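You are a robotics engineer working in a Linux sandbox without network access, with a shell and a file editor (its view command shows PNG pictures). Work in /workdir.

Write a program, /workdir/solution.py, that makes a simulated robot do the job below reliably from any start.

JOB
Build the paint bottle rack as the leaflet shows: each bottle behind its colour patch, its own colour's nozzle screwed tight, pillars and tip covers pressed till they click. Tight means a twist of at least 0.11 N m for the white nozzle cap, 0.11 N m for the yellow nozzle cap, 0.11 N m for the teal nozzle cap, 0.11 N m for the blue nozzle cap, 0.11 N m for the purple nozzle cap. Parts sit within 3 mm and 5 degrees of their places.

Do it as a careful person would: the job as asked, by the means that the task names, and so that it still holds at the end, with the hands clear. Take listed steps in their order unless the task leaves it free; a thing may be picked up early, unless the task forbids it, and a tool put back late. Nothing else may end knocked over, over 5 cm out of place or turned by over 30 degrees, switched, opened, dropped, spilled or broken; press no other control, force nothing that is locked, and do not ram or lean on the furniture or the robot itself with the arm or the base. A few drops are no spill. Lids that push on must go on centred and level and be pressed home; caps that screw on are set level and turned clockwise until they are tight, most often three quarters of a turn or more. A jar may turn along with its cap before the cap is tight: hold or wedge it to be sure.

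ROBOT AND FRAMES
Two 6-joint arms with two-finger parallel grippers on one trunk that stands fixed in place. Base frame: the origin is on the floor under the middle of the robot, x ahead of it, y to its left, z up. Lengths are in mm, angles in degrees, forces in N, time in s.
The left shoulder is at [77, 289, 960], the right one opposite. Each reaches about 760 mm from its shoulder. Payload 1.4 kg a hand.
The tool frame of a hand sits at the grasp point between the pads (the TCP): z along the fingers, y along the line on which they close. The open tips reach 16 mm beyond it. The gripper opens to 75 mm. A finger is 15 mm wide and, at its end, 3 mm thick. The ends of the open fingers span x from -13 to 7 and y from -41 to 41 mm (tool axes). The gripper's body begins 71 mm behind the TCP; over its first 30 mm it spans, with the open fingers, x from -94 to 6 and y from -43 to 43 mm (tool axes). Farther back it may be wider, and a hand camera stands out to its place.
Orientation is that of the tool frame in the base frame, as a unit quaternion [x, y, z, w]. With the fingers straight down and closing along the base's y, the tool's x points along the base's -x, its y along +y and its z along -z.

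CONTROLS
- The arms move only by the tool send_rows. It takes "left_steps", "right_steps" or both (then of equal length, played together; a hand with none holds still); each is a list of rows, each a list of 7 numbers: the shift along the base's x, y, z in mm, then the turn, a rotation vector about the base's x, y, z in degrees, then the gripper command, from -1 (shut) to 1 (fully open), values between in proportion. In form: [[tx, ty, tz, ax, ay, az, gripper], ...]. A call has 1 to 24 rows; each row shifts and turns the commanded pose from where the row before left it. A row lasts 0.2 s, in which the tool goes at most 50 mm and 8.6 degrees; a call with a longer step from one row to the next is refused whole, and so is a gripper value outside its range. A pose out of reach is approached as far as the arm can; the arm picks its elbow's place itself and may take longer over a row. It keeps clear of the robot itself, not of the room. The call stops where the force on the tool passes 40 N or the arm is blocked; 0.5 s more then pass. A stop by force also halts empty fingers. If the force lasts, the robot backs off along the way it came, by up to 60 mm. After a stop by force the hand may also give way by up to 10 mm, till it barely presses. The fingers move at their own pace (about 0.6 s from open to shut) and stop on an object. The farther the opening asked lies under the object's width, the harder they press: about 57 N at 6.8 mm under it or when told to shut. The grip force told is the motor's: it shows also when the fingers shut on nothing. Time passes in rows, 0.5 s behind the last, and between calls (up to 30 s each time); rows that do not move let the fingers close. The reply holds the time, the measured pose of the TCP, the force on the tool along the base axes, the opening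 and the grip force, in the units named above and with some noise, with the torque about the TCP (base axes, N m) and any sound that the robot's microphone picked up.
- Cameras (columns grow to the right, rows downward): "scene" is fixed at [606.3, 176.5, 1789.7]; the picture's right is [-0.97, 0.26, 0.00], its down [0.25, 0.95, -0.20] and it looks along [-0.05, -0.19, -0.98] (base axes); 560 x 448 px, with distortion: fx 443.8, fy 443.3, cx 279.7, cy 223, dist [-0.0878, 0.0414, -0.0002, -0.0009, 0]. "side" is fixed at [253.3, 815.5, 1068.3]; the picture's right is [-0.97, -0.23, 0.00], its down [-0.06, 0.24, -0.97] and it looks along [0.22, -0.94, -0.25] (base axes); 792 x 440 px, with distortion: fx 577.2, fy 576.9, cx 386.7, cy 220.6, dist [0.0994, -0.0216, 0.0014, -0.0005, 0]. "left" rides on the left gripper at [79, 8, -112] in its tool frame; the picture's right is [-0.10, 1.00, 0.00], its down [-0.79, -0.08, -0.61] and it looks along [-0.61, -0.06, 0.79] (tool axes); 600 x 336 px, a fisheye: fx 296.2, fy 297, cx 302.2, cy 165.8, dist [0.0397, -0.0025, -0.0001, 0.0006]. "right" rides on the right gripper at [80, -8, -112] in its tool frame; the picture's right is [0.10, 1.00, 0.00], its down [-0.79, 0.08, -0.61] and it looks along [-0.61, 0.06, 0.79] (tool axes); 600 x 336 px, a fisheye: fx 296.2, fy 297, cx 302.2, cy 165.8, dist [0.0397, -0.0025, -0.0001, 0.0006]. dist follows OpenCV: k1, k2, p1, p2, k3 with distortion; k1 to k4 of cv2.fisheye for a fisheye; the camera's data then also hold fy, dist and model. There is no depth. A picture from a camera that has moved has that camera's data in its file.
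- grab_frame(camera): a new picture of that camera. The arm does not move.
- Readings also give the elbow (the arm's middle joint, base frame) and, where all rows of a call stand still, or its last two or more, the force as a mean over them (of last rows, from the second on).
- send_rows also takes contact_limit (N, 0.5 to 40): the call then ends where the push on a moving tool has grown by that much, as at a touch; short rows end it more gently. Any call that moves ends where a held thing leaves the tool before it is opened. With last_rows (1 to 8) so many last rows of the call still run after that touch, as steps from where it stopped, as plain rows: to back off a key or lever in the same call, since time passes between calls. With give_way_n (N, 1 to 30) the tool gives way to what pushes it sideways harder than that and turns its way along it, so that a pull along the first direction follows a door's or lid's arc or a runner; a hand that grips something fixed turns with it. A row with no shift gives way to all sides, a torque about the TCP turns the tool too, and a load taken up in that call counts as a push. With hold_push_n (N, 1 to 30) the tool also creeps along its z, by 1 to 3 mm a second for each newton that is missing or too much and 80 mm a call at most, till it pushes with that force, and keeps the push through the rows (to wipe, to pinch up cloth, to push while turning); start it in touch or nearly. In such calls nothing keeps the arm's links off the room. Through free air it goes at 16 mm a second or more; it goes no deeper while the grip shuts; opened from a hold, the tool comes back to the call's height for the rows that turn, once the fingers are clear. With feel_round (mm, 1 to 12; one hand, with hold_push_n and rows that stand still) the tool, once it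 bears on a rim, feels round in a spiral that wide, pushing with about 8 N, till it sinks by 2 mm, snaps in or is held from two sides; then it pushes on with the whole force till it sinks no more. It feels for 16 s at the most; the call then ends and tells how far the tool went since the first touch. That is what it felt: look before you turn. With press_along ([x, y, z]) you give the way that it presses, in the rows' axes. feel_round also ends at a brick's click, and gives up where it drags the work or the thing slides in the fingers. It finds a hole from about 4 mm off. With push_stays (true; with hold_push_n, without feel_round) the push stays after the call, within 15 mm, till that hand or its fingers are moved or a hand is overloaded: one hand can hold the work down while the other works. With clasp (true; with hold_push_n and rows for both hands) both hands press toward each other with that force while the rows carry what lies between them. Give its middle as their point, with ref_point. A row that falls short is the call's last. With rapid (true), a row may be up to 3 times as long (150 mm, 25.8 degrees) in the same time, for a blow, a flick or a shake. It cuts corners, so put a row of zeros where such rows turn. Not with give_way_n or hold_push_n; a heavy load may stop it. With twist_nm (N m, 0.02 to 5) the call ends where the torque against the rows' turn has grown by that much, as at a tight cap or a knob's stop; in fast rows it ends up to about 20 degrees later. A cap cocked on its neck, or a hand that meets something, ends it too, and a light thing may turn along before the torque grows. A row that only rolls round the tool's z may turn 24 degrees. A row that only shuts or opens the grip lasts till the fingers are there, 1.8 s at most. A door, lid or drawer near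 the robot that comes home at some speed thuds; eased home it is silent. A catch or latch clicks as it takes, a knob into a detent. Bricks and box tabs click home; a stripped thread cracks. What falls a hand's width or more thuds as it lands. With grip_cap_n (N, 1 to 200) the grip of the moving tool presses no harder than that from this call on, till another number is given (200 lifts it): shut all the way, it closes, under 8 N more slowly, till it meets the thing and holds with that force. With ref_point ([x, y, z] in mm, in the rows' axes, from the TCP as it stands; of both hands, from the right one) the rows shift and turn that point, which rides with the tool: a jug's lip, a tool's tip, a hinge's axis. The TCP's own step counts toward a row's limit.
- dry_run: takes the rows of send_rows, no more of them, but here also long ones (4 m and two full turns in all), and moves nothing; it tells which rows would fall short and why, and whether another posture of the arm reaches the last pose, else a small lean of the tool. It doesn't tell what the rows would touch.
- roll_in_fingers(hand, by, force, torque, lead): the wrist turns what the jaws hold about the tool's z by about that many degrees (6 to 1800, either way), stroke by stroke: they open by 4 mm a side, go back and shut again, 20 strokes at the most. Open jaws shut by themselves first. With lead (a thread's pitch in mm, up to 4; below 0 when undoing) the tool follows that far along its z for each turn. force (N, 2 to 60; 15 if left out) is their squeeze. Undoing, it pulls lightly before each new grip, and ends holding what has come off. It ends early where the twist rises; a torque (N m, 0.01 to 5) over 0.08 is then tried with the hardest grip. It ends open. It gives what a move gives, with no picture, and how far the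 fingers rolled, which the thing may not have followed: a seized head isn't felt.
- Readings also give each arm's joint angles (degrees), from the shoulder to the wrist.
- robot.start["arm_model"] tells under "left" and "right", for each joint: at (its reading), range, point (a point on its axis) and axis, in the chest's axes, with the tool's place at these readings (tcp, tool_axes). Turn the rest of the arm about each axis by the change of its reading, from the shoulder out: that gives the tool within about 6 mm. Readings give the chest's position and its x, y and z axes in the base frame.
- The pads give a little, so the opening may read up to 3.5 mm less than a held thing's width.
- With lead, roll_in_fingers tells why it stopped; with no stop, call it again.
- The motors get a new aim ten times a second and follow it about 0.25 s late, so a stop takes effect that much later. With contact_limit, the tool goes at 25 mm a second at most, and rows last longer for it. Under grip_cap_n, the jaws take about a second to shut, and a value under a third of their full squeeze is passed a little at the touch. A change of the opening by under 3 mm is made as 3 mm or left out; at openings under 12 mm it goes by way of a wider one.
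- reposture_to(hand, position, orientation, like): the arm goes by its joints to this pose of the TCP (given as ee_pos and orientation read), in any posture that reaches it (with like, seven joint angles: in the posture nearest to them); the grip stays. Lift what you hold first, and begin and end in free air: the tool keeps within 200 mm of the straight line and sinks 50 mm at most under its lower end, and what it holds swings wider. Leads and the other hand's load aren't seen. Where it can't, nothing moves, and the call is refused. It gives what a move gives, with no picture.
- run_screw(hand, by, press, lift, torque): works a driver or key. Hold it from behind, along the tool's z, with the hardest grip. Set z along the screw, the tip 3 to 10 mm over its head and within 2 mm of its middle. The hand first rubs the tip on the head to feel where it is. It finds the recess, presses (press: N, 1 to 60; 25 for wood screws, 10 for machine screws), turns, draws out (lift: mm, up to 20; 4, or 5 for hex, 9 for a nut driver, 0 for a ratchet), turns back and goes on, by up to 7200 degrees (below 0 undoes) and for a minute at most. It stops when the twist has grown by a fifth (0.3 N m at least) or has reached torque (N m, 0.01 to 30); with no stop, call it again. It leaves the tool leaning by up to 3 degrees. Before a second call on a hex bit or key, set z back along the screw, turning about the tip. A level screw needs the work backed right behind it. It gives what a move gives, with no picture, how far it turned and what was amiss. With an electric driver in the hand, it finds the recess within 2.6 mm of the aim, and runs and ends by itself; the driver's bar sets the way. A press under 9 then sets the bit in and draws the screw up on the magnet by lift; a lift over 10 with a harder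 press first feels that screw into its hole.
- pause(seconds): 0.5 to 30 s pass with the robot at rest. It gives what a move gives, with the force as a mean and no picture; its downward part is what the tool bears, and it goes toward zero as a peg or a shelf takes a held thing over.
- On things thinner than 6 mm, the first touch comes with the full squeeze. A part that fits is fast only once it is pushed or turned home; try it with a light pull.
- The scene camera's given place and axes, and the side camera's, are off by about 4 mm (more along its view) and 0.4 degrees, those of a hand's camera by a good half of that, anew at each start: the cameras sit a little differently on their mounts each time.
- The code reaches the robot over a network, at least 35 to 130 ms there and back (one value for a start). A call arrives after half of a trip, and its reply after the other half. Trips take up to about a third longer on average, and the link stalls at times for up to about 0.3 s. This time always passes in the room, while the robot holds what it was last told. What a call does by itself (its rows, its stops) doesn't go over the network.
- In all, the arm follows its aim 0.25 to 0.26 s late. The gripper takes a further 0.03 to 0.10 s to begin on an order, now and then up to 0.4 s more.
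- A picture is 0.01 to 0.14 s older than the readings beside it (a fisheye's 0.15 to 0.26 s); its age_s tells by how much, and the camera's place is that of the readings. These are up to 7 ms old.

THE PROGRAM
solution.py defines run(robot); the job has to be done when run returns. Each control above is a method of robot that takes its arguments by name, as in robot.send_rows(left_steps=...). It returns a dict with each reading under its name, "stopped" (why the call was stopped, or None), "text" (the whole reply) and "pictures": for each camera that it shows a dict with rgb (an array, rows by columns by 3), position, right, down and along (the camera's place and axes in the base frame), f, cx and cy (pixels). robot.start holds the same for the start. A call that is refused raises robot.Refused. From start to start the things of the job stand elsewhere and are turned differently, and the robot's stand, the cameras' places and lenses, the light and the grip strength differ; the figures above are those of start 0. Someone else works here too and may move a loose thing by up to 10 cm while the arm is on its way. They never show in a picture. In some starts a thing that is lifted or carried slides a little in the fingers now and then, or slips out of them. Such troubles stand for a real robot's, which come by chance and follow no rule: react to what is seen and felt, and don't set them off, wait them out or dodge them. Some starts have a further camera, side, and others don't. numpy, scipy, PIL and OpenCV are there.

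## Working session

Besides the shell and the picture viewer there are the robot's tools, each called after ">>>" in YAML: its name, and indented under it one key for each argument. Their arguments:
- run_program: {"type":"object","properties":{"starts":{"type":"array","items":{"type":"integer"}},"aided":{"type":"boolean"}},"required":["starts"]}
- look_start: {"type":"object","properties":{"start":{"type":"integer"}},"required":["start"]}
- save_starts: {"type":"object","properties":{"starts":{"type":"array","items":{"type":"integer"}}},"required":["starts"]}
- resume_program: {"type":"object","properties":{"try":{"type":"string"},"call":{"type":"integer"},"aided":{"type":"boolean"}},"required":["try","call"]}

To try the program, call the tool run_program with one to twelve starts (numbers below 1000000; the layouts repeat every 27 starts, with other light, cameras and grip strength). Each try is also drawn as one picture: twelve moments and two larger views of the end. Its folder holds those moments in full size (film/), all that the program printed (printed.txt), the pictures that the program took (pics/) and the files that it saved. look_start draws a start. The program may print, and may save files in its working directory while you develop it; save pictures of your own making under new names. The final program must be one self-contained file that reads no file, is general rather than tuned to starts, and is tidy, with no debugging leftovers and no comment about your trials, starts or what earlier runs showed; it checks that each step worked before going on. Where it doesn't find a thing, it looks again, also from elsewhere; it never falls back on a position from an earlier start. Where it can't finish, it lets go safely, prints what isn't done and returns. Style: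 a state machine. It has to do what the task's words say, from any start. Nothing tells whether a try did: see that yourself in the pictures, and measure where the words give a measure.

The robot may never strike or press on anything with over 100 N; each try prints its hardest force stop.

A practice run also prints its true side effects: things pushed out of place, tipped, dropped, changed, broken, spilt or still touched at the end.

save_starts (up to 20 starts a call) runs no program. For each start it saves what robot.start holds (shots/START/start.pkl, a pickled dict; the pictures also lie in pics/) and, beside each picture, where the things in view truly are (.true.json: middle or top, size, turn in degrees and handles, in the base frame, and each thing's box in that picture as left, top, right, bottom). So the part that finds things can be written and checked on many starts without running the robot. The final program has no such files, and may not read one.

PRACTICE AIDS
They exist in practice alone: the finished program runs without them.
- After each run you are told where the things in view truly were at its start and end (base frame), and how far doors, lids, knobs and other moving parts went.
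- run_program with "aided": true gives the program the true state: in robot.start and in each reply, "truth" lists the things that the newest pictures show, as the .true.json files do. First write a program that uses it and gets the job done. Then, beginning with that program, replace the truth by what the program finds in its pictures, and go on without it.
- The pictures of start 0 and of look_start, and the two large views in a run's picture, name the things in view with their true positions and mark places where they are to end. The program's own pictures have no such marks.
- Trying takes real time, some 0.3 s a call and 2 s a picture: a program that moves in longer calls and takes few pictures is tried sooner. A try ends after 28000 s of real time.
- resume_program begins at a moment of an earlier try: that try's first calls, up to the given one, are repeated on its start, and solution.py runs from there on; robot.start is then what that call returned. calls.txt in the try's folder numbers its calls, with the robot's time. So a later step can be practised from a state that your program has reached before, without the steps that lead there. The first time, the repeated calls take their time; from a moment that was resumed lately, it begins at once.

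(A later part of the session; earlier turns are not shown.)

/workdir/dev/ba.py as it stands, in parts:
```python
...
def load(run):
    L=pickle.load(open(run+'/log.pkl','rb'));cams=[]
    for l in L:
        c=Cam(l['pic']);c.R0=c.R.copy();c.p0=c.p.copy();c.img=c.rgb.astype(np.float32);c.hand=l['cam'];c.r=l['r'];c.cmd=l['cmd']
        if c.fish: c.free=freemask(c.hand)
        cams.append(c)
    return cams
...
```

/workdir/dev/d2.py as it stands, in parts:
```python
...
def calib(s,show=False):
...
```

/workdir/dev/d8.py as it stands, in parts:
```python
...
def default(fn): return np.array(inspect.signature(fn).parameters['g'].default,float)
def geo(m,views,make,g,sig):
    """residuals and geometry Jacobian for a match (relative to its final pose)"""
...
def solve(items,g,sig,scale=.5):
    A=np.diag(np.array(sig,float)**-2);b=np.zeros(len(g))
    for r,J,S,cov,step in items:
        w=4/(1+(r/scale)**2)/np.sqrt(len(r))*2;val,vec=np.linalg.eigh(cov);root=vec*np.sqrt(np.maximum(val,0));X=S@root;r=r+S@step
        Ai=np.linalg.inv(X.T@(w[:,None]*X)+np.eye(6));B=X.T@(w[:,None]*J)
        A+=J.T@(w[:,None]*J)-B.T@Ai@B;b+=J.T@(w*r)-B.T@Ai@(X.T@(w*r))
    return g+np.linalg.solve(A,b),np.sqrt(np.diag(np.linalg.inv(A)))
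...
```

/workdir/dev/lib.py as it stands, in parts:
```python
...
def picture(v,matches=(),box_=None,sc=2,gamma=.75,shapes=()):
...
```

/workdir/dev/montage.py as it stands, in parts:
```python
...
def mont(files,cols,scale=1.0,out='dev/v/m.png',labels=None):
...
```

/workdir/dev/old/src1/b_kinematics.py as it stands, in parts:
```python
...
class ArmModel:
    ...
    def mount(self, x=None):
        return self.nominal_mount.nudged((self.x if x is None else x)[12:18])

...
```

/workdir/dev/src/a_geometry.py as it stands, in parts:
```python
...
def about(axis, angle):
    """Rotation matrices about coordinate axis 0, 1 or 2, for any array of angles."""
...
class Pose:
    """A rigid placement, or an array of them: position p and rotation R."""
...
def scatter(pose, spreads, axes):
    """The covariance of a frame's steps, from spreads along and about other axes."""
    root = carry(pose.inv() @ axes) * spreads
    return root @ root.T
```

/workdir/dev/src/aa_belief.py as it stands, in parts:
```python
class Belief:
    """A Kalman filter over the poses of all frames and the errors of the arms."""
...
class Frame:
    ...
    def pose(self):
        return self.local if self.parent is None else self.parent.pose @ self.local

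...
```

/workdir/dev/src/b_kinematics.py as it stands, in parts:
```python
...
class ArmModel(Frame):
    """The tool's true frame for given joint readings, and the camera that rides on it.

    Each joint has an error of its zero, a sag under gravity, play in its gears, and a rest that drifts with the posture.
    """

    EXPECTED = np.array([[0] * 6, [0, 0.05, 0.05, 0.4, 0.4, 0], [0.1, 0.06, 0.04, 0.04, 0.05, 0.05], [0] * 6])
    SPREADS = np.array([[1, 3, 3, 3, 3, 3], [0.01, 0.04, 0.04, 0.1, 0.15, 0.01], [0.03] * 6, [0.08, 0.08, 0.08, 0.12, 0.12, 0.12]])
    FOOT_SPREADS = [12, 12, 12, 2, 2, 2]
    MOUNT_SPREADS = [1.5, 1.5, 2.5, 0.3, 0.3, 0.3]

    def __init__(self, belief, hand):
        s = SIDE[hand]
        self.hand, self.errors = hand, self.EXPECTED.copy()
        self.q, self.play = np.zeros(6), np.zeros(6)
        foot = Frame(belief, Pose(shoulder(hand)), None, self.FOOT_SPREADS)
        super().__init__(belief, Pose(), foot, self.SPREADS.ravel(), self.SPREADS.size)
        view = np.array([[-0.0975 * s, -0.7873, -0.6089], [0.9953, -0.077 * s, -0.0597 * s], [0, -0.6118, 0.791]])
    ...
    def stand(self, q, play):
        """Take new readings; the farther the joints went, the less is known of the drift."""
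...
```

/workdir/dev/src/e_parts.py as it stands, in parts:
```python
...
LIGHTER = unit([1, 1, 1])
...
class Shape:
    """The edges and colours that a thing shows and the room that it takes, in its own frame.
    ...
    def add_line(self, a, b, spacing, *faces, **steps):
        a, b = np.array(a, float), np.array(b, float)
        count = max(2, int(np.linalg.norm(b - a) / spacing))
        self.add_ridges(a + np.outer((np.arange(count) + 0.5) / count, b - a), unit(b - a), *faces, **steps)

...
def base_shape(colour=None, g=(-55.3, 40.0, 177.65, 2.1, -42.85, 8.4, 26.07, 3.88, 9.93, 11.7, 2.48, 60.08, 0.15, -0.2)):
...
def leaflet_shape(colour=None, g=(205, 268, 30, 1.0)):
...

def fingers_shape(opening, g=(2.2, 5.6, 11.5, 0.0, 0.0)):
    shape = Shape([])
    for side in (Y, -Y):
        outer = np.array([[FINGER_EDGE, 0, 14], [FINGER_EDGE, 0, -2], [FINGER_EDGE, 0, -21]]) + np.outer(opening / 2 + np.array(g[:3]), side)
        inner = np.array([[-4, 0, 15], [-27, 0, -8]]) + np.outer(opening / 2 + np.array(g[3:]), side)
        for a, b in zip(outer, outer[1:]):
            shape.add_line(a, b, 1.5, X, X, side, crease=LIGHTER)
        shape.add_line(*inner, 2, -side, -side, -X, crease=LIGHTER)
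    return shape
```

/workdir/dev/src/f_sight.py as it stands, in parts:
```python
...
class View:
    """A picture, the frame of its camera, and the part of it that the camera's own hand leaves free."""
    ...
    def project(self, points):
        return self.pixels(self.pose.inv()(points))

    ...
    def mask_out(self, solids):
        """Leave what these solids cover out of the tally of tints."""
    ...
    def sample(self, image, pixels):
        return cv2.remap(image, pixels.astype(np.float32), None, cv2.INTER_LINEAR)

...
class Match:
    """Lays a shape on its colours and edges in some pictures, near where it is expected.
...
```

```bash
cd /workdir/dev; cat src/j_hands.py; cat d2.py d3.py; cat col.py
```

```text
class Hands:
    """Looking, travelling, taking and setting down: what both arms do for every part."""

    def __init__(self, robot):
        self.robot = robot
        self.arms = [Arm(robot, hand) for hand in SIDE]
        self.table = None
        self.thing = self.held = None

    def other(self, arm):
        return self.arms[1 - self.arms.index(arm)]

    def travel(self, arm, goal, carrying=False):
        solids = self.table.solids(*[self.thing] * carrying) + self.other(arm).solids()
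        load = None
        if carrying:
            load = self.thing.balls()
            load[:, :3] = self.held(load[:, :3])
        if np.linalg.norm(goal.p - arm.pose.p) > 120:
            arm.seen = Pose()
        if arm.follow(route(arm, goal, arm.opening, solids, load), rest=2):
            raise Trouble("stopped on the way")

    def park(self, arm):
        side = SIDE[arm.hand]
        goal = Pose([250, 410 * side, 1020], hand_rotation(25 * side, 15))
        if np.linalg.norm(arm.pose.p - goal.p) > 40:
            self.travel(arm, goal)

    def look(self, arm):
        picture = self.robot.grab_frame(camera=arm.hand)["pictures"][arm.hand]
        view = View(picture, arm.model, arm.play, arm.opening + (arm.grip == -1))
        view.correction = view.pose.inv() @ arm.seen @ view.pose
        return view

    def shift_view(self, arm, view, change):
        """Correct where the arm and its picture are taken to be."""
        arm.seen = change @ arm.seen
        view.correction = view.correction @ view.pose.inv() @ change @ view.pose

    def hiding(self, arm, *without):
        """The solids that may hide things from an arm's camera."""
        if self.held is None:
            return self.table.solids(*without)
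        return self.table.solids(self.thing, *without) + self.thing.solids(arm.pose @ self.held)

    def anchor(self, arm, view):
        """Find the camera's true place from the rack's edges in its picture."""
        table = self.table
        marks = [(table.base_shape, table.base, self.hiding(arm)[len(table.base_shape.solids):])]
        marks += [(deck.shape, deck.pose, self.hiding(arm, deck)) for deck in table.of(DECK) if deck.fitted]
        fit = fit_camera(view, marks)
        if fit.count > 30 and fit.support > 0.55:
            self.shift_view(arm, view, fit.camera @ view.pose.inv())
        return fit

    def refit(self, arm, view, thing, spread=4.0):
        """Measure a resting part anew; what its height seems to be off by is the arm's error."""
        fit = fit_resting(thing, [view], self.hiding(arm, thing), spread, 0.4 if thing.fitted else 1.5)
        if fit.count > 10 and fit.support > 0.3:
            thing.pose = fit.pose.shifted(-fit.x[3] * UP)
            self.shift_view(arm, view, Pose(-fit.x[3] * UP))
            return fit
        raise Trouble(f"the {thing} is not where it was")

    def see_held(self, arm, view):
        fit = fit_held(self.thing, view, self.held)
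        if fit.support < 0.1:
            raise Trouble(f"the {self.thing} does not sit in the fingers as it did")
        self.held = fit.pose
        return fit

    def take(self, thing, leg):
        arm, kind = leg.arm, thing.kind
        hold = thing.pose.inv() @ leg.take
        self.park(self.other(arm))
        arm.grip = (2 * kind.radius + kind.slack) / 37.5 - 1
        self.travel(arm, leg.take.shifted(HOVER * UP))
        view = self.look(arm)
        self.anchor(arm, view)
        self.refit(arm, view, thing)
        goal = thing.pose @ hold
        arm.move(goal.shifted(12 * UP), step=12, rest=0)
        arm.line_up(Pose(TIP), goal @ Pose(TIP), [0.2, 0.2, 0.2], 10, 1.2)
        arm.lower(Pose(TIP), goal @ Pose(TIP), 0)
        before = arm.pose
        arm.set_opening(0, kind.squeeze)
        self.thing, self.held = thing, centred(before.inv() @ thing.pose, kind, hold)
        if abs(arm.opening + 1 - 2 * kind.radius) > 3:
            raise Trouble(f"the fingers did not close on the {thing}")
        arm.weight = kind.weight
        arm.move(arm.pose.shifted(HOVER * UP), step=12, rest=2)
        self.see_held(arm, self.look(arm))

    def let_go(self, arm, rise=HOVER):
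        thing = self.thing
        arm.weight = 0.0
        arm.relax()
        arm.set_opening(2 * thing.kind.radius + thing.kind.slack / 2, 200)
        self.thing = self.held = None
        arm.move(arm.pose.shifted(rise * UP), step=10, rest=2)

    def set_down(self, leg):
        """Put the held part on the table, to be taken again in another way."""
        arm, thing = leg.arm, self.thing
        middle = UP * thing.kind.length / 2
        part = Pose(R=leg.give.R) @ self.held
        error = swing(part.R[:, 2], leg.goal.R[:, 2])
        R = turn(np.clip(turn_of(error), -3, 3)) @ leg.give.R
        part = Pose(R=R) @ self.held
        goal = Pose(np.r_[(leg.goal(middle) - part(middle))[:2], TABLE - thing.kind.lowest(part)], R)
        self.travel(arm, goal.shifted(30 * UP), True)
        view = self.look(arm)
        self.anchor(arm, view)
        arm.move(goal.shifted(8 * UP), step=10, rest=0)
        arm.lower(Pose(), goal, 2)
        part = arm.pose @ self.held
        yaw = heading(part.R[:, 2] if leg.goal.R[2, 2] < 0.5 else part.R[:, 0])
        thing.pose = thing.kind.resting(*part(middle)[:2], yaw, 90 * round(angle_between(leg.goal.R[:, 2], UP) / 90))
        self.let_go(arm)


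def centred(held, kind, hold):
    """A part's pose in the tool once the fingers have closed on it and squared it up."""
    grip = (hold(TIP) * [0, 1, 1])
    if kind.is_round:
        R = swing(held.R[:, 2], held.R[:, 2] * [1, 0, 1])
    else:
        R = swing(held.R[:, 1], Y * np.sign(held.R[1, 1]))
    held = held.turned(R, held(grip))
    return held.shifted(-held(grip)[1] * Y)
import os;os.environ['MODS']='abdef'
exec(open('/workdir/dev/lib.py').read())
def read_pose(p): return Pose(p['position'],Rotation.from_matrix(np.array([p['right'],p['down'],p['along']]).T).as_matrix())
def flat(x,y,z,yaw): 
    x,y,yaw=np.broadcast_arrays(x,y,yaw);return Pose(np.stack([x,y,0*x+z],-1),about(2,yaw))
def wide(views,shape,z):
    g=np.mgrid[200:760:8,-220:220:16,-12:13:6].reshape(3,-1).astype(float);P=flat(g[0],g[1],z,g[2])
    sc=likeness(views,shape.spots,P,8);return P[sc.argmax()],sc.max()
def calib(s,show=False):
    D=pickle.load(open(DATA[s],'rb'));bel=Belief();M={h:ArmModel(bel,h) for h in SIDE}
    scene=Frame(bel,read_pose(D[0]['pic']),None,[3,3,5,.35,.35,.35]);base=deck=None;bs,ds=base_shape(),deck_shape();V=[];out=[];ims=[]
    for d in D:
        if d['cam']=='scene': v=View(d['pic'],scene)
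        else:
            m=M[d['cam']];a=d['arms'][d['cam']];m.stand(a['q'],a['play']);v=View(d['pic'],m.camera,75)
        v.d=d;V.append(v)
        if base is None:
            if d['cam']=='scene': continue
            p,sc=wide([v],bs,BASE_TOP);out.append('B%.2f'%sc);base=Frame(bel,p,None,[30,30,0,0,0,4])
            m=Match([v],bs,p,scatter(p,[6,6,20,3,3,2],p),[]);out.append('s%.2f'%m.support)
            base.local=p
            x=np.r_[(p.inv()@m.pose).p,turn_of((p.inv()@m.pose).R)];bel.update(base,v.camera,m.information,m.pull,False)
        ms=[]
        for k in range(3):
            v.pose=v.camera.pose
            m=Match([v],bs,base.pose,bel.between(base,v.camera),[])
            ok=m.support>.55 and m.count>20
            if k==0: out.append('%s%.0f/%.2f'%(d['cam'][0],getattr(m,'blur',-1),m.support)+('' if ok else '!'))
            if not ok: break
            last=m.blur<6 or k==2 or np.linalg.norm(m.step[3:])<.7
            bel.update(base,v.camera,m.information,m.pull,last)
            if last: break
        v.pose=v.camera.pose;v.ms=[(m,ok)]
    print(s,base.pose.p,' '.join(out))
    return bel,M,base,V
if __name__=='__main__':
  for s in map(int,sys.argv[1:]) if sys.argv[1:] else DATA:
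    t=time.time();bel,M,base,V=calib(s);print('   %.1fs'%(time.time()-t),[(M[h].errors[0].round(1),M[h].parent.local.p-shoulder(h)) for h in M])
import os;os.environ['MODS']='abdefg'
exec(open('/workdir/dev/d2.py').read().replace("'abdef'","'abdefg'").split("if __name__")[0])
KN={'pillar':PILLAR,'deck':DECK,'bottle':BOTTLE,'cap':CAP,'cover':COVER}
def tpose(t):
    k=KN[t['name'].split()[-1]];c=t['centre']
    return (k,'wood',Pose([c[0],c[1],734],about(2,wrap(t['yaw']+90,180)))) if k is DECK else (k,'dark' if k is PILLAR else t['name'].split()[0],k.resting(c[0],c[1],t['yaw'],t['tilt']))
def seeded(s):
    bel,M,base,V=calib(s);T=[]
    for t in alltruth(s):
        k,c,p=tpose(t);th=Thing(bel,k,c);th.put(p,[5,5,0.05,0.05,0.05,2]);T.append(th)
    T.sort(key=lambda t:-t.kind.radius*t.kind.length-1e4*(t.kind is DECK))
    bs=base_shape();bsol=[x.at(base.pose) for x in bs.solids];rec=[]
    for rep in range(2):
      for i,v in enumerate(V):
        if v.d['cam']!='scene': a=v.d['arms'][v.d['cam']];M[v.d['cam']].stand(a['q'],a['play'])
        else: continue
        v.ms=[]
        for th in [base]+T:
            v.pose=v.camera.pose;sh=bs if th is base else th.shape
            sol=[x for o in T if o is not th for x in o.solids()]+(bsol if th is not base else [])
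            m=Match([v],sh,th.pose,bel.between(th,v.camera),sol);ok=m.support>.55 and m.count>10 and m.surprise<25
            if m.expected>=8: v.ms.append((m,ok))
            if ok: bel.update(th,v.camera,m.information,m.pull)
            if rep and m.expected>=8: rec.append(dict(s=s,i=i,name='base' if th is base else str(th),id=([base]+T).index(th),n=m.expected,sup=m.support,sur=m.surprise,swell=m.swell,ok=ok,inf=m.information,pull=m.pull,local=(lambda l:(l.p,l.R))(v.pose.inv()@m.pose@stepped(m.step).inv())))
        v.pose=v.camera.pose
    return bel,M,base,V,T,rec
if __name__=='__main__':
  R=[];C=[];S={}
  for s in DATA:
    t=time.time();bel,M,base,V,T,rec=seeded(s);R+=rec
    S[s]=dict(base=(base.pose.p,base.pose.R),T=[(t.kind.name,t.colour,t.pose.p,t.pose.R) for t in T],V=[(v.pose.p,v.pose.R) for v in V])
    d=np.array([t.centre-tpose(u)[2](UP*t.kind.length/2) for u in alltruth(s) for t in T if np.linalg.norm(t.centre-u['centre'])<15])
    print('   %.0fs'%(time.time()-t),len(d),d.mean(0),d.std(0))
    for i,v in enumerate(V):
        sol=[x for o in T for x in o.solids()]+[x.at(base.pose) for x in base_shape().solids]
        g=base.pose(np.c_[np.mgrid[-200:40:12,-260:260:12].reshape(2,-1).T,np.full(20*44,-22.6)]);g=g[v.unhidden(g,sol,4)];at=v.project(g);at=at[v.sample(v.room,at[None])[0]>4]
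        if len(at)<20: continue
        tab=v.sample(v.rgb,at[None])[0];C.append((s,i,v.d['cam'],'table',tab[::1+len(tab)//60],np.median(tab,0)))
        for th in T:
            sp=th.shape.spots;P=th.pose(sp[:,:3]);f=((unit(v.pose.p-P)*(sp[:,3:6]@th.pose.R.T)).sum(1)>.3)&v.unhidden(P,[x for o in T if o is not th for x in o.solids()]+sol[-5:],2)&(v.sample(v.room,v.project(P)[None])[0]>4)&(sp[:,6]==sp[0,6])
            if f.sum()>3: C.append((s,i,v.d['cam'],str(th),v.sample(v.rgb,v.project(P[f])[None])[0],np.median(tab,0)))
  pickle.dump((R,C,S),open('dev/d3.pkl','wb'))
  for n in sorted({r['name'] for r in R}):
    L=[r for r in R if r['name']==n];print('%-14s n%4d ok %.2f sup %s swell %.2f+-%.2f sur %.1f'%(n,len(L),np.mean([r['ok'] for r in L]),np.percentile([r['sup'] for r in L],[10,50]),np.mean([r['swell'] for r in L if r['ok']]),np.std([r['swell'] for r in L if r['ok']]),np.median([r['sur'] for r in L])))
exec(open('/workdir/dev/exp.py').read())
def viewpoint(arm,target,az,lean,dist,solids):
    best=None
    g=np.array(list(itertools.product((0,-12,12,-24,24),(0,-8,8,16,24),(0,-35,35,70))),float)
    g=g[np.argsort(((g/[12,8,35])**2).sum(1),kind='stable')]
    R=hand_rotation(az+g[:,0],lean+g[:,1]);ray=hand_rotation(az+g[:,0],lean+g[:,1]+24)[...,2]
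    tools=Pose(target-ray*(dist+g[:,2:])-R@arm.model.nominal_mount.p,R)
    q=arm.model.joints(tools);ok=(freedom(q)>6)&(clearance(arm.hand,q,tools,75,solids,None,1)>=25)
    return (tools[ok.argmax()],g[ok.argmax()]) if ok.any() else (None,None)
SURVEY=[(-160,-40,0,-5,330),(-70,-120,65,12,330),(-20,20,25,35,330),(50,-240,45,18,300),(80,-250,0,8,300),(-100,-240,-45,12,300),(-100,-260,0,-8,300),(-60,-60,-15,22,350)]
def room(B):
    tb=Table(B);tb.fixtures+=[box(140,900,100,600,0,835),box(140,900,-600,600,0,790)];return tb
def guess(s):
    d=[t for t in alltruth(s) if t['name']=='rack deck'][0]['centre'];return Pose([d[0]+198,d[1],742.6])
def plan(a,B,S):
    m=-SIDE[a.hand]
    yield viewpoint(a,np.array([520,-30*m,730]),20*m,15,420,S)
    for dx,dy,az,lean,d in SURVEY: yield viewpoint(a,np.array([B.p[0]+dx,B.p[1]+dy*m,730]),az*m,lean,d+(40 if m<0 else 0),S)
def run(robot):
    import os
    s=int(os.getcwd().split('start')[-1]);sys.stdout=open('log.txt','w',1)
    H=Hands(robot);B=guess(s);H.table=room(B);out=[]
    def grab(a,cam):
        r=robot.grab_frame(camera=cam)
        out.append(dict(cam=cam,pic=r['pictures'][cam],arms={b.hand:dict(q=b.q.copy(),command=b.command.copy(),play=b.play.copy(),opening=b.opening,F=b.reply[b.hand+'_wrist_force'],M=b.reply[b.hand+'_moment']) for b in H.arms},t=r.get('time_s')))
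    for a in H.arms: H.park(a)
    grab(None,'scene')
    for a in H.arms[::-1]:
        for k,(p,g) in enumerate(plan(a,B,H.table.solids())):
            if p is None: print('none',a.hand,k);continue
            try: H.travel(a,p)
            except Trouble as e: print(a.hand,k,e);continue
            grab(a,a.hand)
            if k in(1,3):
                for w in (1,-1):
                    a.follow([a.q+w*np.array([1,-1.5,-1.5,2,2,2])*(1,1,1,(-1)**k,1,1)],rest=2);grab(a,a.hand)
        H.park(a)
    grab(None,'scene')
    pickle.dump(out,open('views.pkl','wb'))
if __name__=='__main__' and len(sys.argv)>1 and sys.argv[1]=='t':
    class FA:
        def __init__(s,h): s.hand=h;s.model=ArmModel(h)
    for bx in (475,560,645):
        B=Pose([bx,0,742.6]);S=room(B).solids()
        for h in SIDE:
            print(bx,h,[None if p is None else (p.p.astype(int).tolist(),g.astype(int).tolist()) for p,g in plan(FA(h),B,S)])
```

```bash
cd /workdir/dev; cat exp2.py; cat d8.py; cat exp.py | head -80; cat montage.py
```

```text
exec(open('/workdir/dev/exp.py').read())
_Fit=Fit
class Fit(_Fit):
    def __init__(s,sights,place,*a,**k):
        _Fit.__init__(s,sights,place,*a,**k)
        for (v,sh,_),l,f in zip(sights,place(s.x),s.found):
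            if hasattr(v,'items'): v.items.append((sh,l));v.found.append(f)
def traced(cls,name,fmt):
    fn=getattr(cls,name)
    def w(self,*a,**k):
        r=fn(self,*a,**k);m=fmt(self,a,r)
        if m: print('   ',name,m)
        return r
    setattr(cls,name,w)
ff=lambda s,a,f:'%s n%d s%.2f d%s'%(f.x.round(1),f.count,f.support,f.doubt[:3].round(1))
for n in ('anchor','refit','see_held'): traced(Hands,n,ff)
traced(Arm,'line_up',lambda s,a,r:'%s %s t%.0f'%(r,s.miss(a[0],a[1])[0].round(1),s.reply['time_s']))
traced(Arm,'lower',lambda s,a,r:'%s'%(s.miss(a[0],a[1])[0].round(1)))
traced(Arm,'set_opening',lambda s,a,r:'%s -> %s %s'%(a,s.opening,s.reply[s.hand+'_finger_force']))
traced(Arm,'take',lambda s,a,r:extra(r))
LAST=[]
def flush_views():
    while LAST: save(LAST.pop(),'v')
_look=Hands.look
def _lk(self,arm):
    flush_views();v=_look(self,arm);v.items=[];v.found=[];LAST.append(v);print('  look',NV[0]+1,'t%.0f'%arm.reply['time_s']);return v
Hands.look=_lk
def desc(R): 
    az=heading(-R[:,1])+90;z=R[:,2];return '%d/%d'%(wrap(az),np.degrees(np.arctan2(z@toward(az),-z[2])))
def setup(robot,s,state=None):
    sys.stdout=open('log.txt','w',1)
    H=Hands(robot)
    for a in H.arms: a.model.x=CAL[s,a.hand].copy();a.grip=float(np.clip(a.opening/37.5-1,-1,1))
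    H.table=table_of(alltruth(s),base_for(s))
    if state:
        for t,(p,R,f) in zip(H.table.things,pickle.load(open(state,'rb'))): t.pose=Pose(p,R);t.fitted=f
    return H
def keep(H,name):
    pickle.dump([(t.pose.p,t.pose.R,t.fitted) for t in H.table.things],open(name+'.pkl','wb'));print('KEEP',name,H.robot.pause(seconds=.5)['time_s'])
def bring(H,things,goals):
    while True:
        legs=[(plan_leg(H.arms,H.table,t,goals(t),H.table.solids(t)),t) for t in things]
        leg,t=min([l for l in legs if l[0]],key=lambda l:l[0].cost);things=[t]
        print('LEG',t,leg.arm.hand,desc(leg.take.R),desc(leg.give.R),leg.is_last,round(leg.cost),leg.goal.p)
        H.take(t,leg)
        if leg.is_last: return leg
        H.set_down(leg)
def upright(part,goal,kind):
    if kind.is_round: return Pose(goal.p,swing(part.R[:,2],UP)@part.R)
    per=kind.spins[1];return goal@spin(per*round(heading((goal.inv()@part).R[:,0])/per))
def hover(H,leg,contact,gap,W,target=None):
    a,t=leg.arm,H.thing
    goal=lambda:upright(leg.give@H.held,leg.goal,t.kind).shifted(contact*UP)
    H.travel(a,(goal()@H.held.inv()).shifted((gap+22)*UP),True)
    for k in range(2):
        if k==0: a.move((goal()@H.held.inv()).shifted((gap+2)*UP),step=8,rest=2)
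        v=H.look(a);H.see_held(a,v);H.anchor(a,v)
        if target: off=target.pose.inv()(leg.goal.p);H.refit(a,v,target,1.5);leg.goal=Pose(target.pose(off),leg.goal.R)
        a.line_up(H.held,goal(),W,gap)
    return goal()
def press_home(H,a,seat,Fs=(3,7,11,14,17,20,23)):
    a.heard=''
    for F in Fs:
        st=a.press(seat@H.held.inv(),H.held.p,F,rest=2);print('  F',F,a.miss(H.held,seat)[0].round(1),a.reply[a.hand+'_mean force'] if a.hand+'_mean force' in a.reply else '')
        if st or a.heard: break
    a.relax()
def tru(robot,*names):
    r=robot.grab_frame(camera='scene');return [(u['centre'],u['yaw'],u['tilt'],u['foot_top_z']) for n in names for u in r['truth'] if u['name']==n]
exec(open('/workdir/dev/d3.py').read().rsplit("if __name__",1)[0])
import inspect
def default(fn): return np.array(inspect.signature(fn).parameters['g'].default,float)
def geo(m,views,make,g,sig):
    """residuals and geometry Jacobian for a match (relative to its final pose)"""
    R=[];J=[];S=[];sh=make(g);k=0;shs=[make(g+.002*e) for e in np.eye(len(g))]
    for v,e in zip(views,m.edges):
        n=len(e.at)
        if not n: continue
        loc=v.pose.inv()@m.pose;eye=loc.inv().p
        def near(shape):
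            at=v.pixels(loc(shape.edges(eye)[0]));return at[np.linalg.norm(at[None]-e.at[:,None],axis=2).argmin(1)]
        a0=near(sh);j=np.stack([((near(x)-a0)*e.normal).sum(1)/.002 for x in shs],1);j[abs(j)>30]=0
        f=m.found[k:k+n];R.append((m.shift[k:k+n]+((e.at-a0)*e.normal).sum(1))[f]);J.append(j[f]);S.append(e.slope[f]);k+=n
    return np.concatenate(R),np.vstack(J),np.vstack(S)
def solve(items,g,sig,scale=.5):
    A=np.diag(np.array(sig,float)**-2);b=np.zeros(len(g))
    for r,J,S,cov,step in items:
        w=4/(1+(r/scale)**2)/np.sqrt(len(r))*2;val,vec=np.linalg.eigh(cov);root=vec*np.sqrt(np.maximum(val,0));X=S@root;r=r+S@step
        Ai=np.linalg.inv(X.T@(w[:,None]*X)+np.eye(6));B=X.T@(w[:,None]*J)
        A+=J.T@(w[:,None]*J)-B.T@Ai@B;b+=J.T@(w*r)-B.T@Ai@(X.T@(w*r))
    return g+np.linalg.solve(A,b),np.sqrt(np.diag(np.linalg.inv(A)))
if __name__=='__main__':
  W={}
  for s in DATA:
    bel,M,base,V=calib(s);W[s]=M,base,[V[i] for i in (1,2,5,6,9,10,11,12,13,14,18,19,22,23)]
    for v in W[s][2]: v.mask_out([x.at(base.pose) for x in base_shape().solids])
  g=default(fingers_shape)
  for it in range(4):
    items=[];out=[]
    for s,(M,base,V) in W.items():
      for h in M:
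        vs=[copy.copy(v) for v in V if v.d['cam']==h][:5]
        for v in vs: v.pose=M[h].mount
        cov=scatter(Pose(),[1.5,1.5,2.5,.3,.3,.3],M[h].mount);m=Match(vs,fingers_shape(74.9,g),Pose(),cov,[],True)
        items.append((*geo(m,vs,lambda g:fingers_shape(74.9,g),g,0),cov,m.step));out.append([m.support,*(M[h].mount.R.T@(m.pose(TIP)-TIP))])
    g,d=solve(items,g,[2]*5);out=np.array(out);print('FING',g,d,out.mean(0),out.std(0),out[:,0].min())
  g=default(leaflet_shape)
  for it in range(4):
    items=[];out=[]
    for s,(M,base,V) in W.items():
        p=base.pose@Pose([83,5,-22.6]);cov=scatter(p,[8,22,0,0,0,4],p);m=Match(V,leaflet_shape(None,g),p,cov,[x.at(base.pose) for x in base_shape().solids])
        out.append([m.support,*base.pose.inv()(m.pose.p)[:2],heading(m.pose.R[:,0])-heading(base.pose.R[:,0]),likeness(V,leaflet_shape(None,g).spots,Pose(m.pose.p[None],m.pose.R[None]))[0],*m.pose.p[:2],heading(m.pose.R[:,0])])
        if m.support>.3: items.append((*geo(m,V,lambda g:leaflet_shape(None,g),g,0),cov,m.step))
    g,d=solve(items,g,[10,1,3,3],1.5 if it<2 else .6);print('LEAF',g,d,np.mean(out,0)[0])
  print(np.array(out).T)
import pickle,glob,time,numpy as np
for f in sorted(glob.glob('/workdir/dev/src/[a-y]_*.py')): exec(compile(open(f).read(),f,'exec'))
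np.set_printoptions(precision=2,suppress=True,linewidth=200)
CAL,BASE=pickle.load(open('/workdir/dev/calib.pkl','rb'))
exec(open('/workdir/dev/vis.py').read())
def arms(robot,s):
    sys.stdout=open('log.txt','w',1)
    A={h:Arm(robot,h) for h in SIDE}
    for h in A: A[h].model.x=CAL[s,h];A[h].grip=float(np.clip(A[h].opening/37.5-1,-1,1)) if robot.start[h+'_finger_force']<3 else -1.
    b=BASE[s]
    return A,Pose([b[0],b[1],742.6],about(2,b[2]))
def jmove(a,goal,rest=1):
    q=a.joints(goal);assert joint_margin(q)>0,q
    n=int(abs(q-a.q).max()/5)+1
    return a.follow([a.q+(q-a.q)*(i+1)/n for i in range(n)],rest)
def err(a,goal): return goal.to(a.pose)
def truth(a,name,near=None):
    L=[t for t in a.reply.get('truth',[]) if t['name']==name]
    if not L: return None
    return min(L,key=lambda t:np.linalg.norm(np.array(t['centre'])-(a.pose.p if near is None else near)))
def ts(a,name,near=None):
    t=truth(a,name,near)
    return t and '%s y%d t%d %s'%(np.array(t['centre']).astype(int),t['yaw'],t['tilt'],np.array(t['foot_top_z']).astype(int))
def show(a,tag,goal=None,name=None,dq=False):
    r=a.reply;h=a.hand
    print(tag,'' if goal is None else err(a,goal).round(1),(a.q-a.command).round(1) if dq else '','F',np.array(r.get(h+'_mean force',r[h+'_wrist_force'])).round(1),'M',r[h+'_moment'] if dq else '','w',a.opening,r[h+'_finger_force'],ts(a,name) if name else '',r['time_s'],extra(r) or '',flush=True)
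def extra(r): return [l for l in r['text'].splitlines() if not l.startswith(('left','right','chest','time_s','stops so'))]
NV=[0]
def look(a):
    v=View(a.robot.grab_frame(camera=a.hand)['pictures'][a.hand],a.model,a.play,a.opening+(1 if a.grip<-.9 else 0))
    raw=v.pose;v.correction=raw.inv()@a.seen@raw;v.items=[];v.found=[];return v
def save(v,tag):
    NV[0]+=1;cv2.imwrite('v%02d_%s.png'%(NV[0],tag),picture(v,v.items,found=v.found));pickle.dump({k:((x.p,x.R) if k=='correction' else x) for k,x in v.__dict__.items() if k not in('model','items','found','room')},open('v%02d.pkl'%NV[0],'wb'))
def see_base(a,v,B,sol,shape=base_shape()):
    f=camfit(v,shape,B,sol);v.items.append((shape,f.local));v.found+=f.found
    if f.count>30:
        v.correction=v.correction@v.pose.inv()@B@f.local.inv();a.seen=v.pose@(a.model.tool(v.q,v.play)@a.model.mount()).inv()
    return f
def see_held(a,v,shape,H,spread=(2,.3,2,.4,3,.4)):
    M=a.model.mount().inv();piv=np.array([0,0,4.]);pl=lambda x:H.turned(turn(x[3:]),piv).shifted(x[:3])
    f=Fit([(v,shape,[])],lambda x:[M@pl(x)],spread);f.H=pl(f.x);v.items.append((shape,M@f.H));v.found+=f.found;return f
def tsolids(T,B,skip=None):
    S=[box(-55.3,40.1,-177.5,177.5,-23,0).at(B)]
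    for t in T:
        c=np.array(t['centre']);
        if skip is not None and np.linalg.norm(c-skip)<12: continue
        s=np.array(t['size']);S.append(Solid(Pose(c,about(2,t['yaw'])@about(1,t['tilt'])),s/2))
    return S
def hgap(a,poses,w,S):
    b=np.vstack([finger_balls(w),body_balls(a.hand)])
    P=np.array([p(b[:,:3]) for p in poses])
    return np.minimum(gaps(P,b[:,3],S),(P[...,2]-b[:,3]).min(1)-720).round()
import sys,cv2,numpy as np
def mont(files,cols,scale=1.0,out='dev/v/m.png',labels=None):
    ims=[cv2.imread(f) if isinstance(f,str) else f for f in files]
    ims=[cv2.resize(i,None,fx=scale,fy=scale,interpolation=cv2.INTER_CUBIC if scale>1 else cv2.INTER_AREA) if scale!=1 else i.copy() for i in ims]
    h=max(i.shape[0] for i in ims);w=max(i.shape[1] for i in ims)
    rows=(len(ims)+cols-1)//cols
    M=np.zeros((rows*h,cols*w,3),np.uint8)
    for k,i in enumerate(ims):
        r,c=divmod(k,cols)
        if labels: cv2.putText(i,str(labels[k]),(3,14),cv2.FONT_HERSHEY_SIMPLEX,0.5,(0,0,255),1)
        M[r*h:r*h+i.shape[0],c*w:c*w+i.shape[1]]=i
    cv2.imwrite(out,M)
```

View /workdir/start0/pics/000_scene.png

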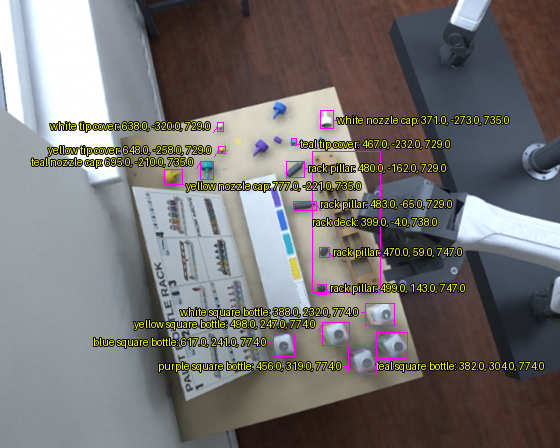

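```bash
cd /workdir; cat > dev/e1.py <<'E'
exec(open('/workdir/dev/d3.py').read().rsplit("if __name__",1)[0])
ims=[]
for s in (0,7):
    D=pickle.load(open(DATA[s],'rb'));bel=Belief();m=ArmModel(bel,'right');d=D[2];a=d['arms']['right'];m.stand(a['q'],a['play'])
    v=View(d['pic'],m.camera,75);v.pose=m.mount
    g=(3.85,6.3,12.0,-.3,.76)
    im=picture(v,box_=(180,150,250,130),sc=4,gamma=.6)
    for P,c in ((fingers_shape(74.9,g).ridges[:,:3],(0,0,255)),(np.array([[x,y,16] for x in(-4,6.5) for y in(-37.5,-40.5,37.5,40.5)]),(0,255,0))):
        for u in (v.project(P)-[180,150]+.5)*4-.5: cv2.circle(im,tuple((u*8).astype(int)),10,c,-1,cv2.LINE_AA,3)
    ims+=[im[:,:330],im[:,-330:]]
mont(ims,4,.8)
E
python dev/e1.py
```

```text
(no output)
```

View /workdir/dev/v/m.png

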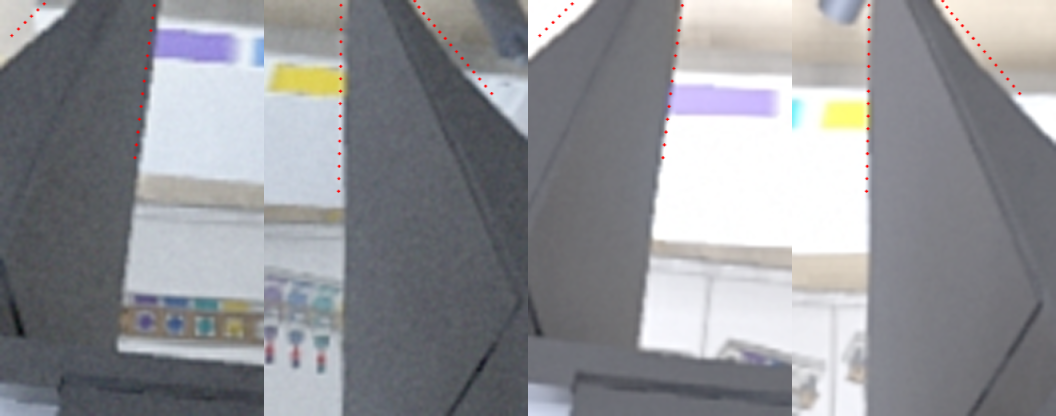

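```bash
cd /workdir; sed -i 's/(180,150,250,130),sc=4/(180,110,250,80),sc=5/; s/\[180,150\]+.5)\*4/[180,110]+.5)*5/; s/im\[:,:330\],im\[:,-330:\]/im[:,:400],im[:,-450:-50]/; s/4,.8)/4,.7)/' dev/e1.py; python dev/e1.py
```

```text
(no output)
```

View /workdir/dev/v/m.png

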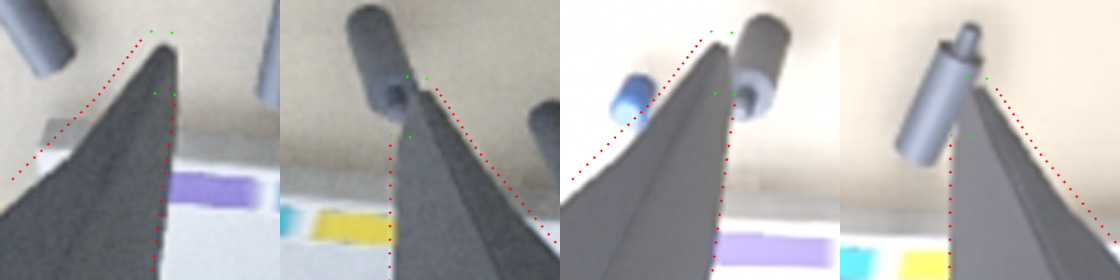

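```bash
cd /workdir; python - <<'E'
import re
p='dev/src/e_parts.py';s=open(p).read()
i=s.index('def fingers_shape')
s=s[:i]+'''def fingers_shape(g=(2.6, 5.2, 11.0, 0.0, 0.0, 4.0, 1.2)):
    shape = Shape([])
    for side in (Y, -Y):
        outer = np.array([[4.5, 0, 14], [FINGER_EDGE, 0, -2], [FINGER_EDGE, 0, -21]]) + np.outer(37.5 + np.array(g[:3]), side)
        inner = np.array([[-4, 0, 15], [-27, 0, -8]]) + np.outer(37.5 + np.array(g[3:5]), side)
        for a, b in zip(outer, outer[1:]):
            shape.add_line(a, b, 1.5, X, X, side, crease=LIGHTER)
        shape.add_line(*inner, 2, -side, -side, -X, crease=LIGHTER)
        shape.add_line(*([g[5], 0, 16] + np.outer([38.2, 39.2], side)), 0.2, X, X, UP, crease=LIGHTER)
    return shape
'''
open(p,'w').write(s)
E
cat > dev/e2.py <<'E'
exec(open('/workdir/dev/d8.py').read().split("\nif __name__")[0])
W=[]
for s in DATA:
    D=pickle.load(open(DATA[s],'rb'))
    for h in SIDE:
        m=ArmModel(Belief(),h);vs=[]
        for d in [d for d in D if d['cam']==h][::2][:6]:
            a=d['arms'][h];m.stand(a['q'],a['play']);v=View(d['pic'],m.camera,75);v.pose=m.mount;vs.append(v)
        W.append((m,vs))
g=default(fingers_shape)
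for it in range(6):
    items=[];out=[]
    for M,vs in W:
        cov=scatter(Pose(),[1.5,1.5,2.5,.3,.3,.3],M.mount);m=Match(vs,fingers_shape(g),Pose(),cov,[],True)
        items.append((*geo(m,vs,fingers_shape,g,0),cov,m.step));out.append([m.support,m.swell,*(M.mount.R.T@(m.pose(TIP)-TIP))])
    mean=np.mean([i[4] for i in items],0);A=np.eye(len(g))*.5;b=np.zeros(len(g))
    for r,J,S,cov,step in items:
        w=1/(1+(r/.7)**2);A+=J.T@(w[:,None]*J);b+=J.T@(w*(r+S@mean))
    g=g+np.linalg.solve(A,b);out=np.array(out);print(g,out.mean(0),out.std(0),out[:,0].min())
E
python dev/e2.py
```

```text
[ 3.34  5.09 11.21 -0.28  0.31  4.27  1.2 ] [ 0.54 -0.01  0.08 -0.25  0.2 ] [0.05 0.12 1.03 0.83 2.16] 0.3314393939393939
[ 3.76  5.01 11.35 -0.34  0.42  4.58  1.2 ] [ 0.66 -0.08  0.09 -0.31  0.17] [0.08 0.24 1.01 1.   2.15] 0.2916666666666667
[ 3.93  4.97 11.22 -0.36  0.46  4.88  1.2 ] [ 0.71 -0.1   0.09 -0.3   0.28] [0.06 0.22 1.04 1.1  2.31] 0.4109848484848485
[ 3.99  4.97 10.35 -0.38  0.49  5.07  1.2 ] [ 0.73 -0.09  0.07 -0.15  0.19] [0.06 0.14 1.07 1.12 2.33] 0.4375
[ 4.04  4.9   9.99 -0.39  0.5   5.17  1.2 ] [ 0.85 -0.07  0.08 -0.06  0.15] [0.07 0.07 1.08 1.23 2.49] 0.5
[ 4.05  4.88  9.83 -0.39  0.52  5.18  1.2 ] [ 0.88 -0.01  0.08  0.02 -0.01] [0.07 0.07 1.08 1.22 2.49] 0.5246212121212122
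```

```bash
cd /workdir; python - <<'E'
p='dev/src/e_parts.py';s=open(p).read()
i=s.index('def fingers_shape')
s=s[:i]+'''def fingers_shape():
    """The outline of the open fingers as the hand's camera sees it."""
    shape = Shape([])
    for side in (Y, -Y):
        outer = np.array([[4.5, 41.55, 14], [6.5, 42.4, -2], [6.5, 47.3, -21]]) * (X + side + UP)
        for a, b in zip(outer, outer[1:]):
            shape.add_line(a, b, 1.5, X, X, side, crease=LIGHTER)
        shape.add_line([-4, 0, 15] + 37.1 * side, [-27, 0, -8] + 38 * side, 2, -side, -side, -X, crease=LIGHTER)
        shape.add_line([5.2, 0, 16] + 38.2 * side, [5.2, 0, 16] + 39.2 * side, 0.2, X, X, UP, crease=LIGHTER)
    return shape
'''
open(p,'w').write(s)
p='dev/src/b_kinematics.py';s=open(p).read()
s=s.replace("MOUNT_SPREADS = [1.5, 1.5, 2.5, 0.3, 0.3, 0.3]","MOUNT_SPREADS = [1.2, 1.2, 2.5, 0.2, 0.2, 0.2]")
open(p,'w').write(s)
E
cat > dev/e3.py <<'E'
exec(open('/workdir/dev/d3.py').read().rsplit("if __name__",1)[0])
ims=[]
for s in (0,7):
    bel,M,base,V=calib(s)
    vs=[V[i] for i in (0,1,2,5,6,9,10,11,12,13,14,18,19,22,23)]
    for v in vs: v.mask_out([x.at(base.pose) for x in base_shape().solids])
    sh=leaflet_shape(None,(205,268,31,2.5))
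    p=base.pose@Pose([83,5,-22.6]);cov=scatter(p,[8,22,0,0,0,4],p);m=Match(vs,sh,p,cov,[x.at(base.pose) for x in base_shape().solids])
    print(m.support,m.step)
    for i in (0,6,9): ims.append(picture(V[i],sc=1,shapes=[(sh,m.pose)])[:336 if i else None][-336:])
mont(ims,3,.75)
E
python dev/e3.py
```

```text
0 [582.79  21.35 742.6 ] B0.68 s0.95 r37/0.95 r3/0.99 r1/0.93 r1/0.97 r3/0.98 r2/0.98 r1/0.94 r1/0.98 r2/0.99 r2/0.98 r2/0.97 r1/0.95 r1/0.94 l34/0.96 l2/1.00 l1/1.00 l1/1.00 l3/0.98 l2/0.96 l1/0.94 l1/0.97 l2/0.97 l2/0.23! l2/0.23! l1/0.97 l1/0.94 s5/1.00
0.5795868772782503 [ 1.78 40.07  0.    0.    0.    2.45]
7 [583.62 -23.9  742.6 ] B0.54 s0.93 r37/0.94 r3/0.99 r1/0.99 r1/1.00 r3/0.96 r2/0.97 r1/0.96 r1/0.98 r2/1.00 r2/0.98 r2/0.95 r1/0.96 r1/0.95 l34/1.00 l4/1.00 l1/0.99 l1/0.99 l2/0.96 l2/0.96 l1/0.94 l1/0.96 l2/0.97 l2/0.96 l2/0.99 l1/0.97 l1/0.96 s4/0.95
0.5362663495838288 [  3.21 -26.38   0.     0.     0.    -4.36]
```

View /workdir/dev/v/m.png

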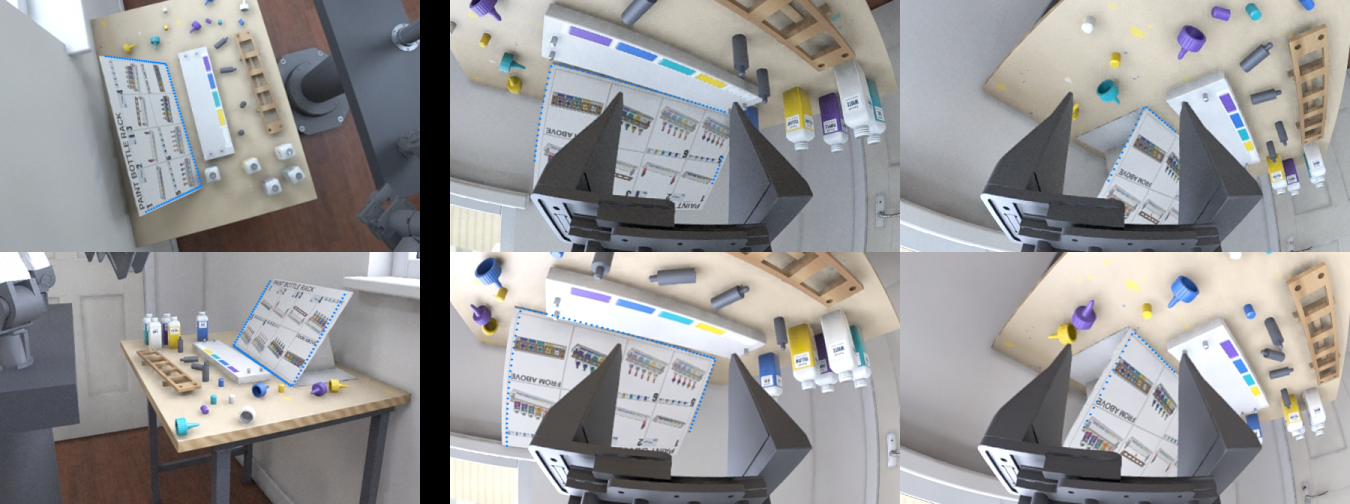

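```bash
cd /workdir; cat > dev/e3.py <<'E'
exec(open('/workdir/dev/d3.py').read().rsplit("if __name__",1)[0])
ims=[]
for s,idx in ((7,(0,6,19)),(0,(0,6,19))):
    bel,M,base,V=calib(s)
    vs=[V[i] for i in (0,1,2,5,6,9,10,11,12,13,14,18,19,22,23)]
    for v in vs: v.mask_out([x.at(base.pose) for x in base_shape().solids])
    sh=leaflet_shape(None,(205,268,31,2.5))
    p=base.pose@Pose([83,5,-22.6]);cov=scatter(p,[8,22,0,0,0,4],p);m=Match(vs,sh,p,cov,[x.at(base.pose) for x in base_shape().solids])
    S=m.pose@Pose([0,0,2.5],about(1,31))
    z,y=np.mgrid[300:-30:-1,250:-250:-1];P=S(np.stack([0*y,y,z],-1).reshape(-1,3))
    for i in idx:
        v=V[i];im=v.sample(v.rgb,v.project(P).reshape(*y.shape,2))[...,::-1].astype(np.uint8).copy()
        for yy in(-205,205): im[::6,250+yy]=(0,0,255)
        for zz in(0,268): im[300-zz,::6]=(0,0,255)
        ims.append(im)
mont(ims,3,.9)
E
python dev/e3.py >/dev/null
```

```text
(no output)
```

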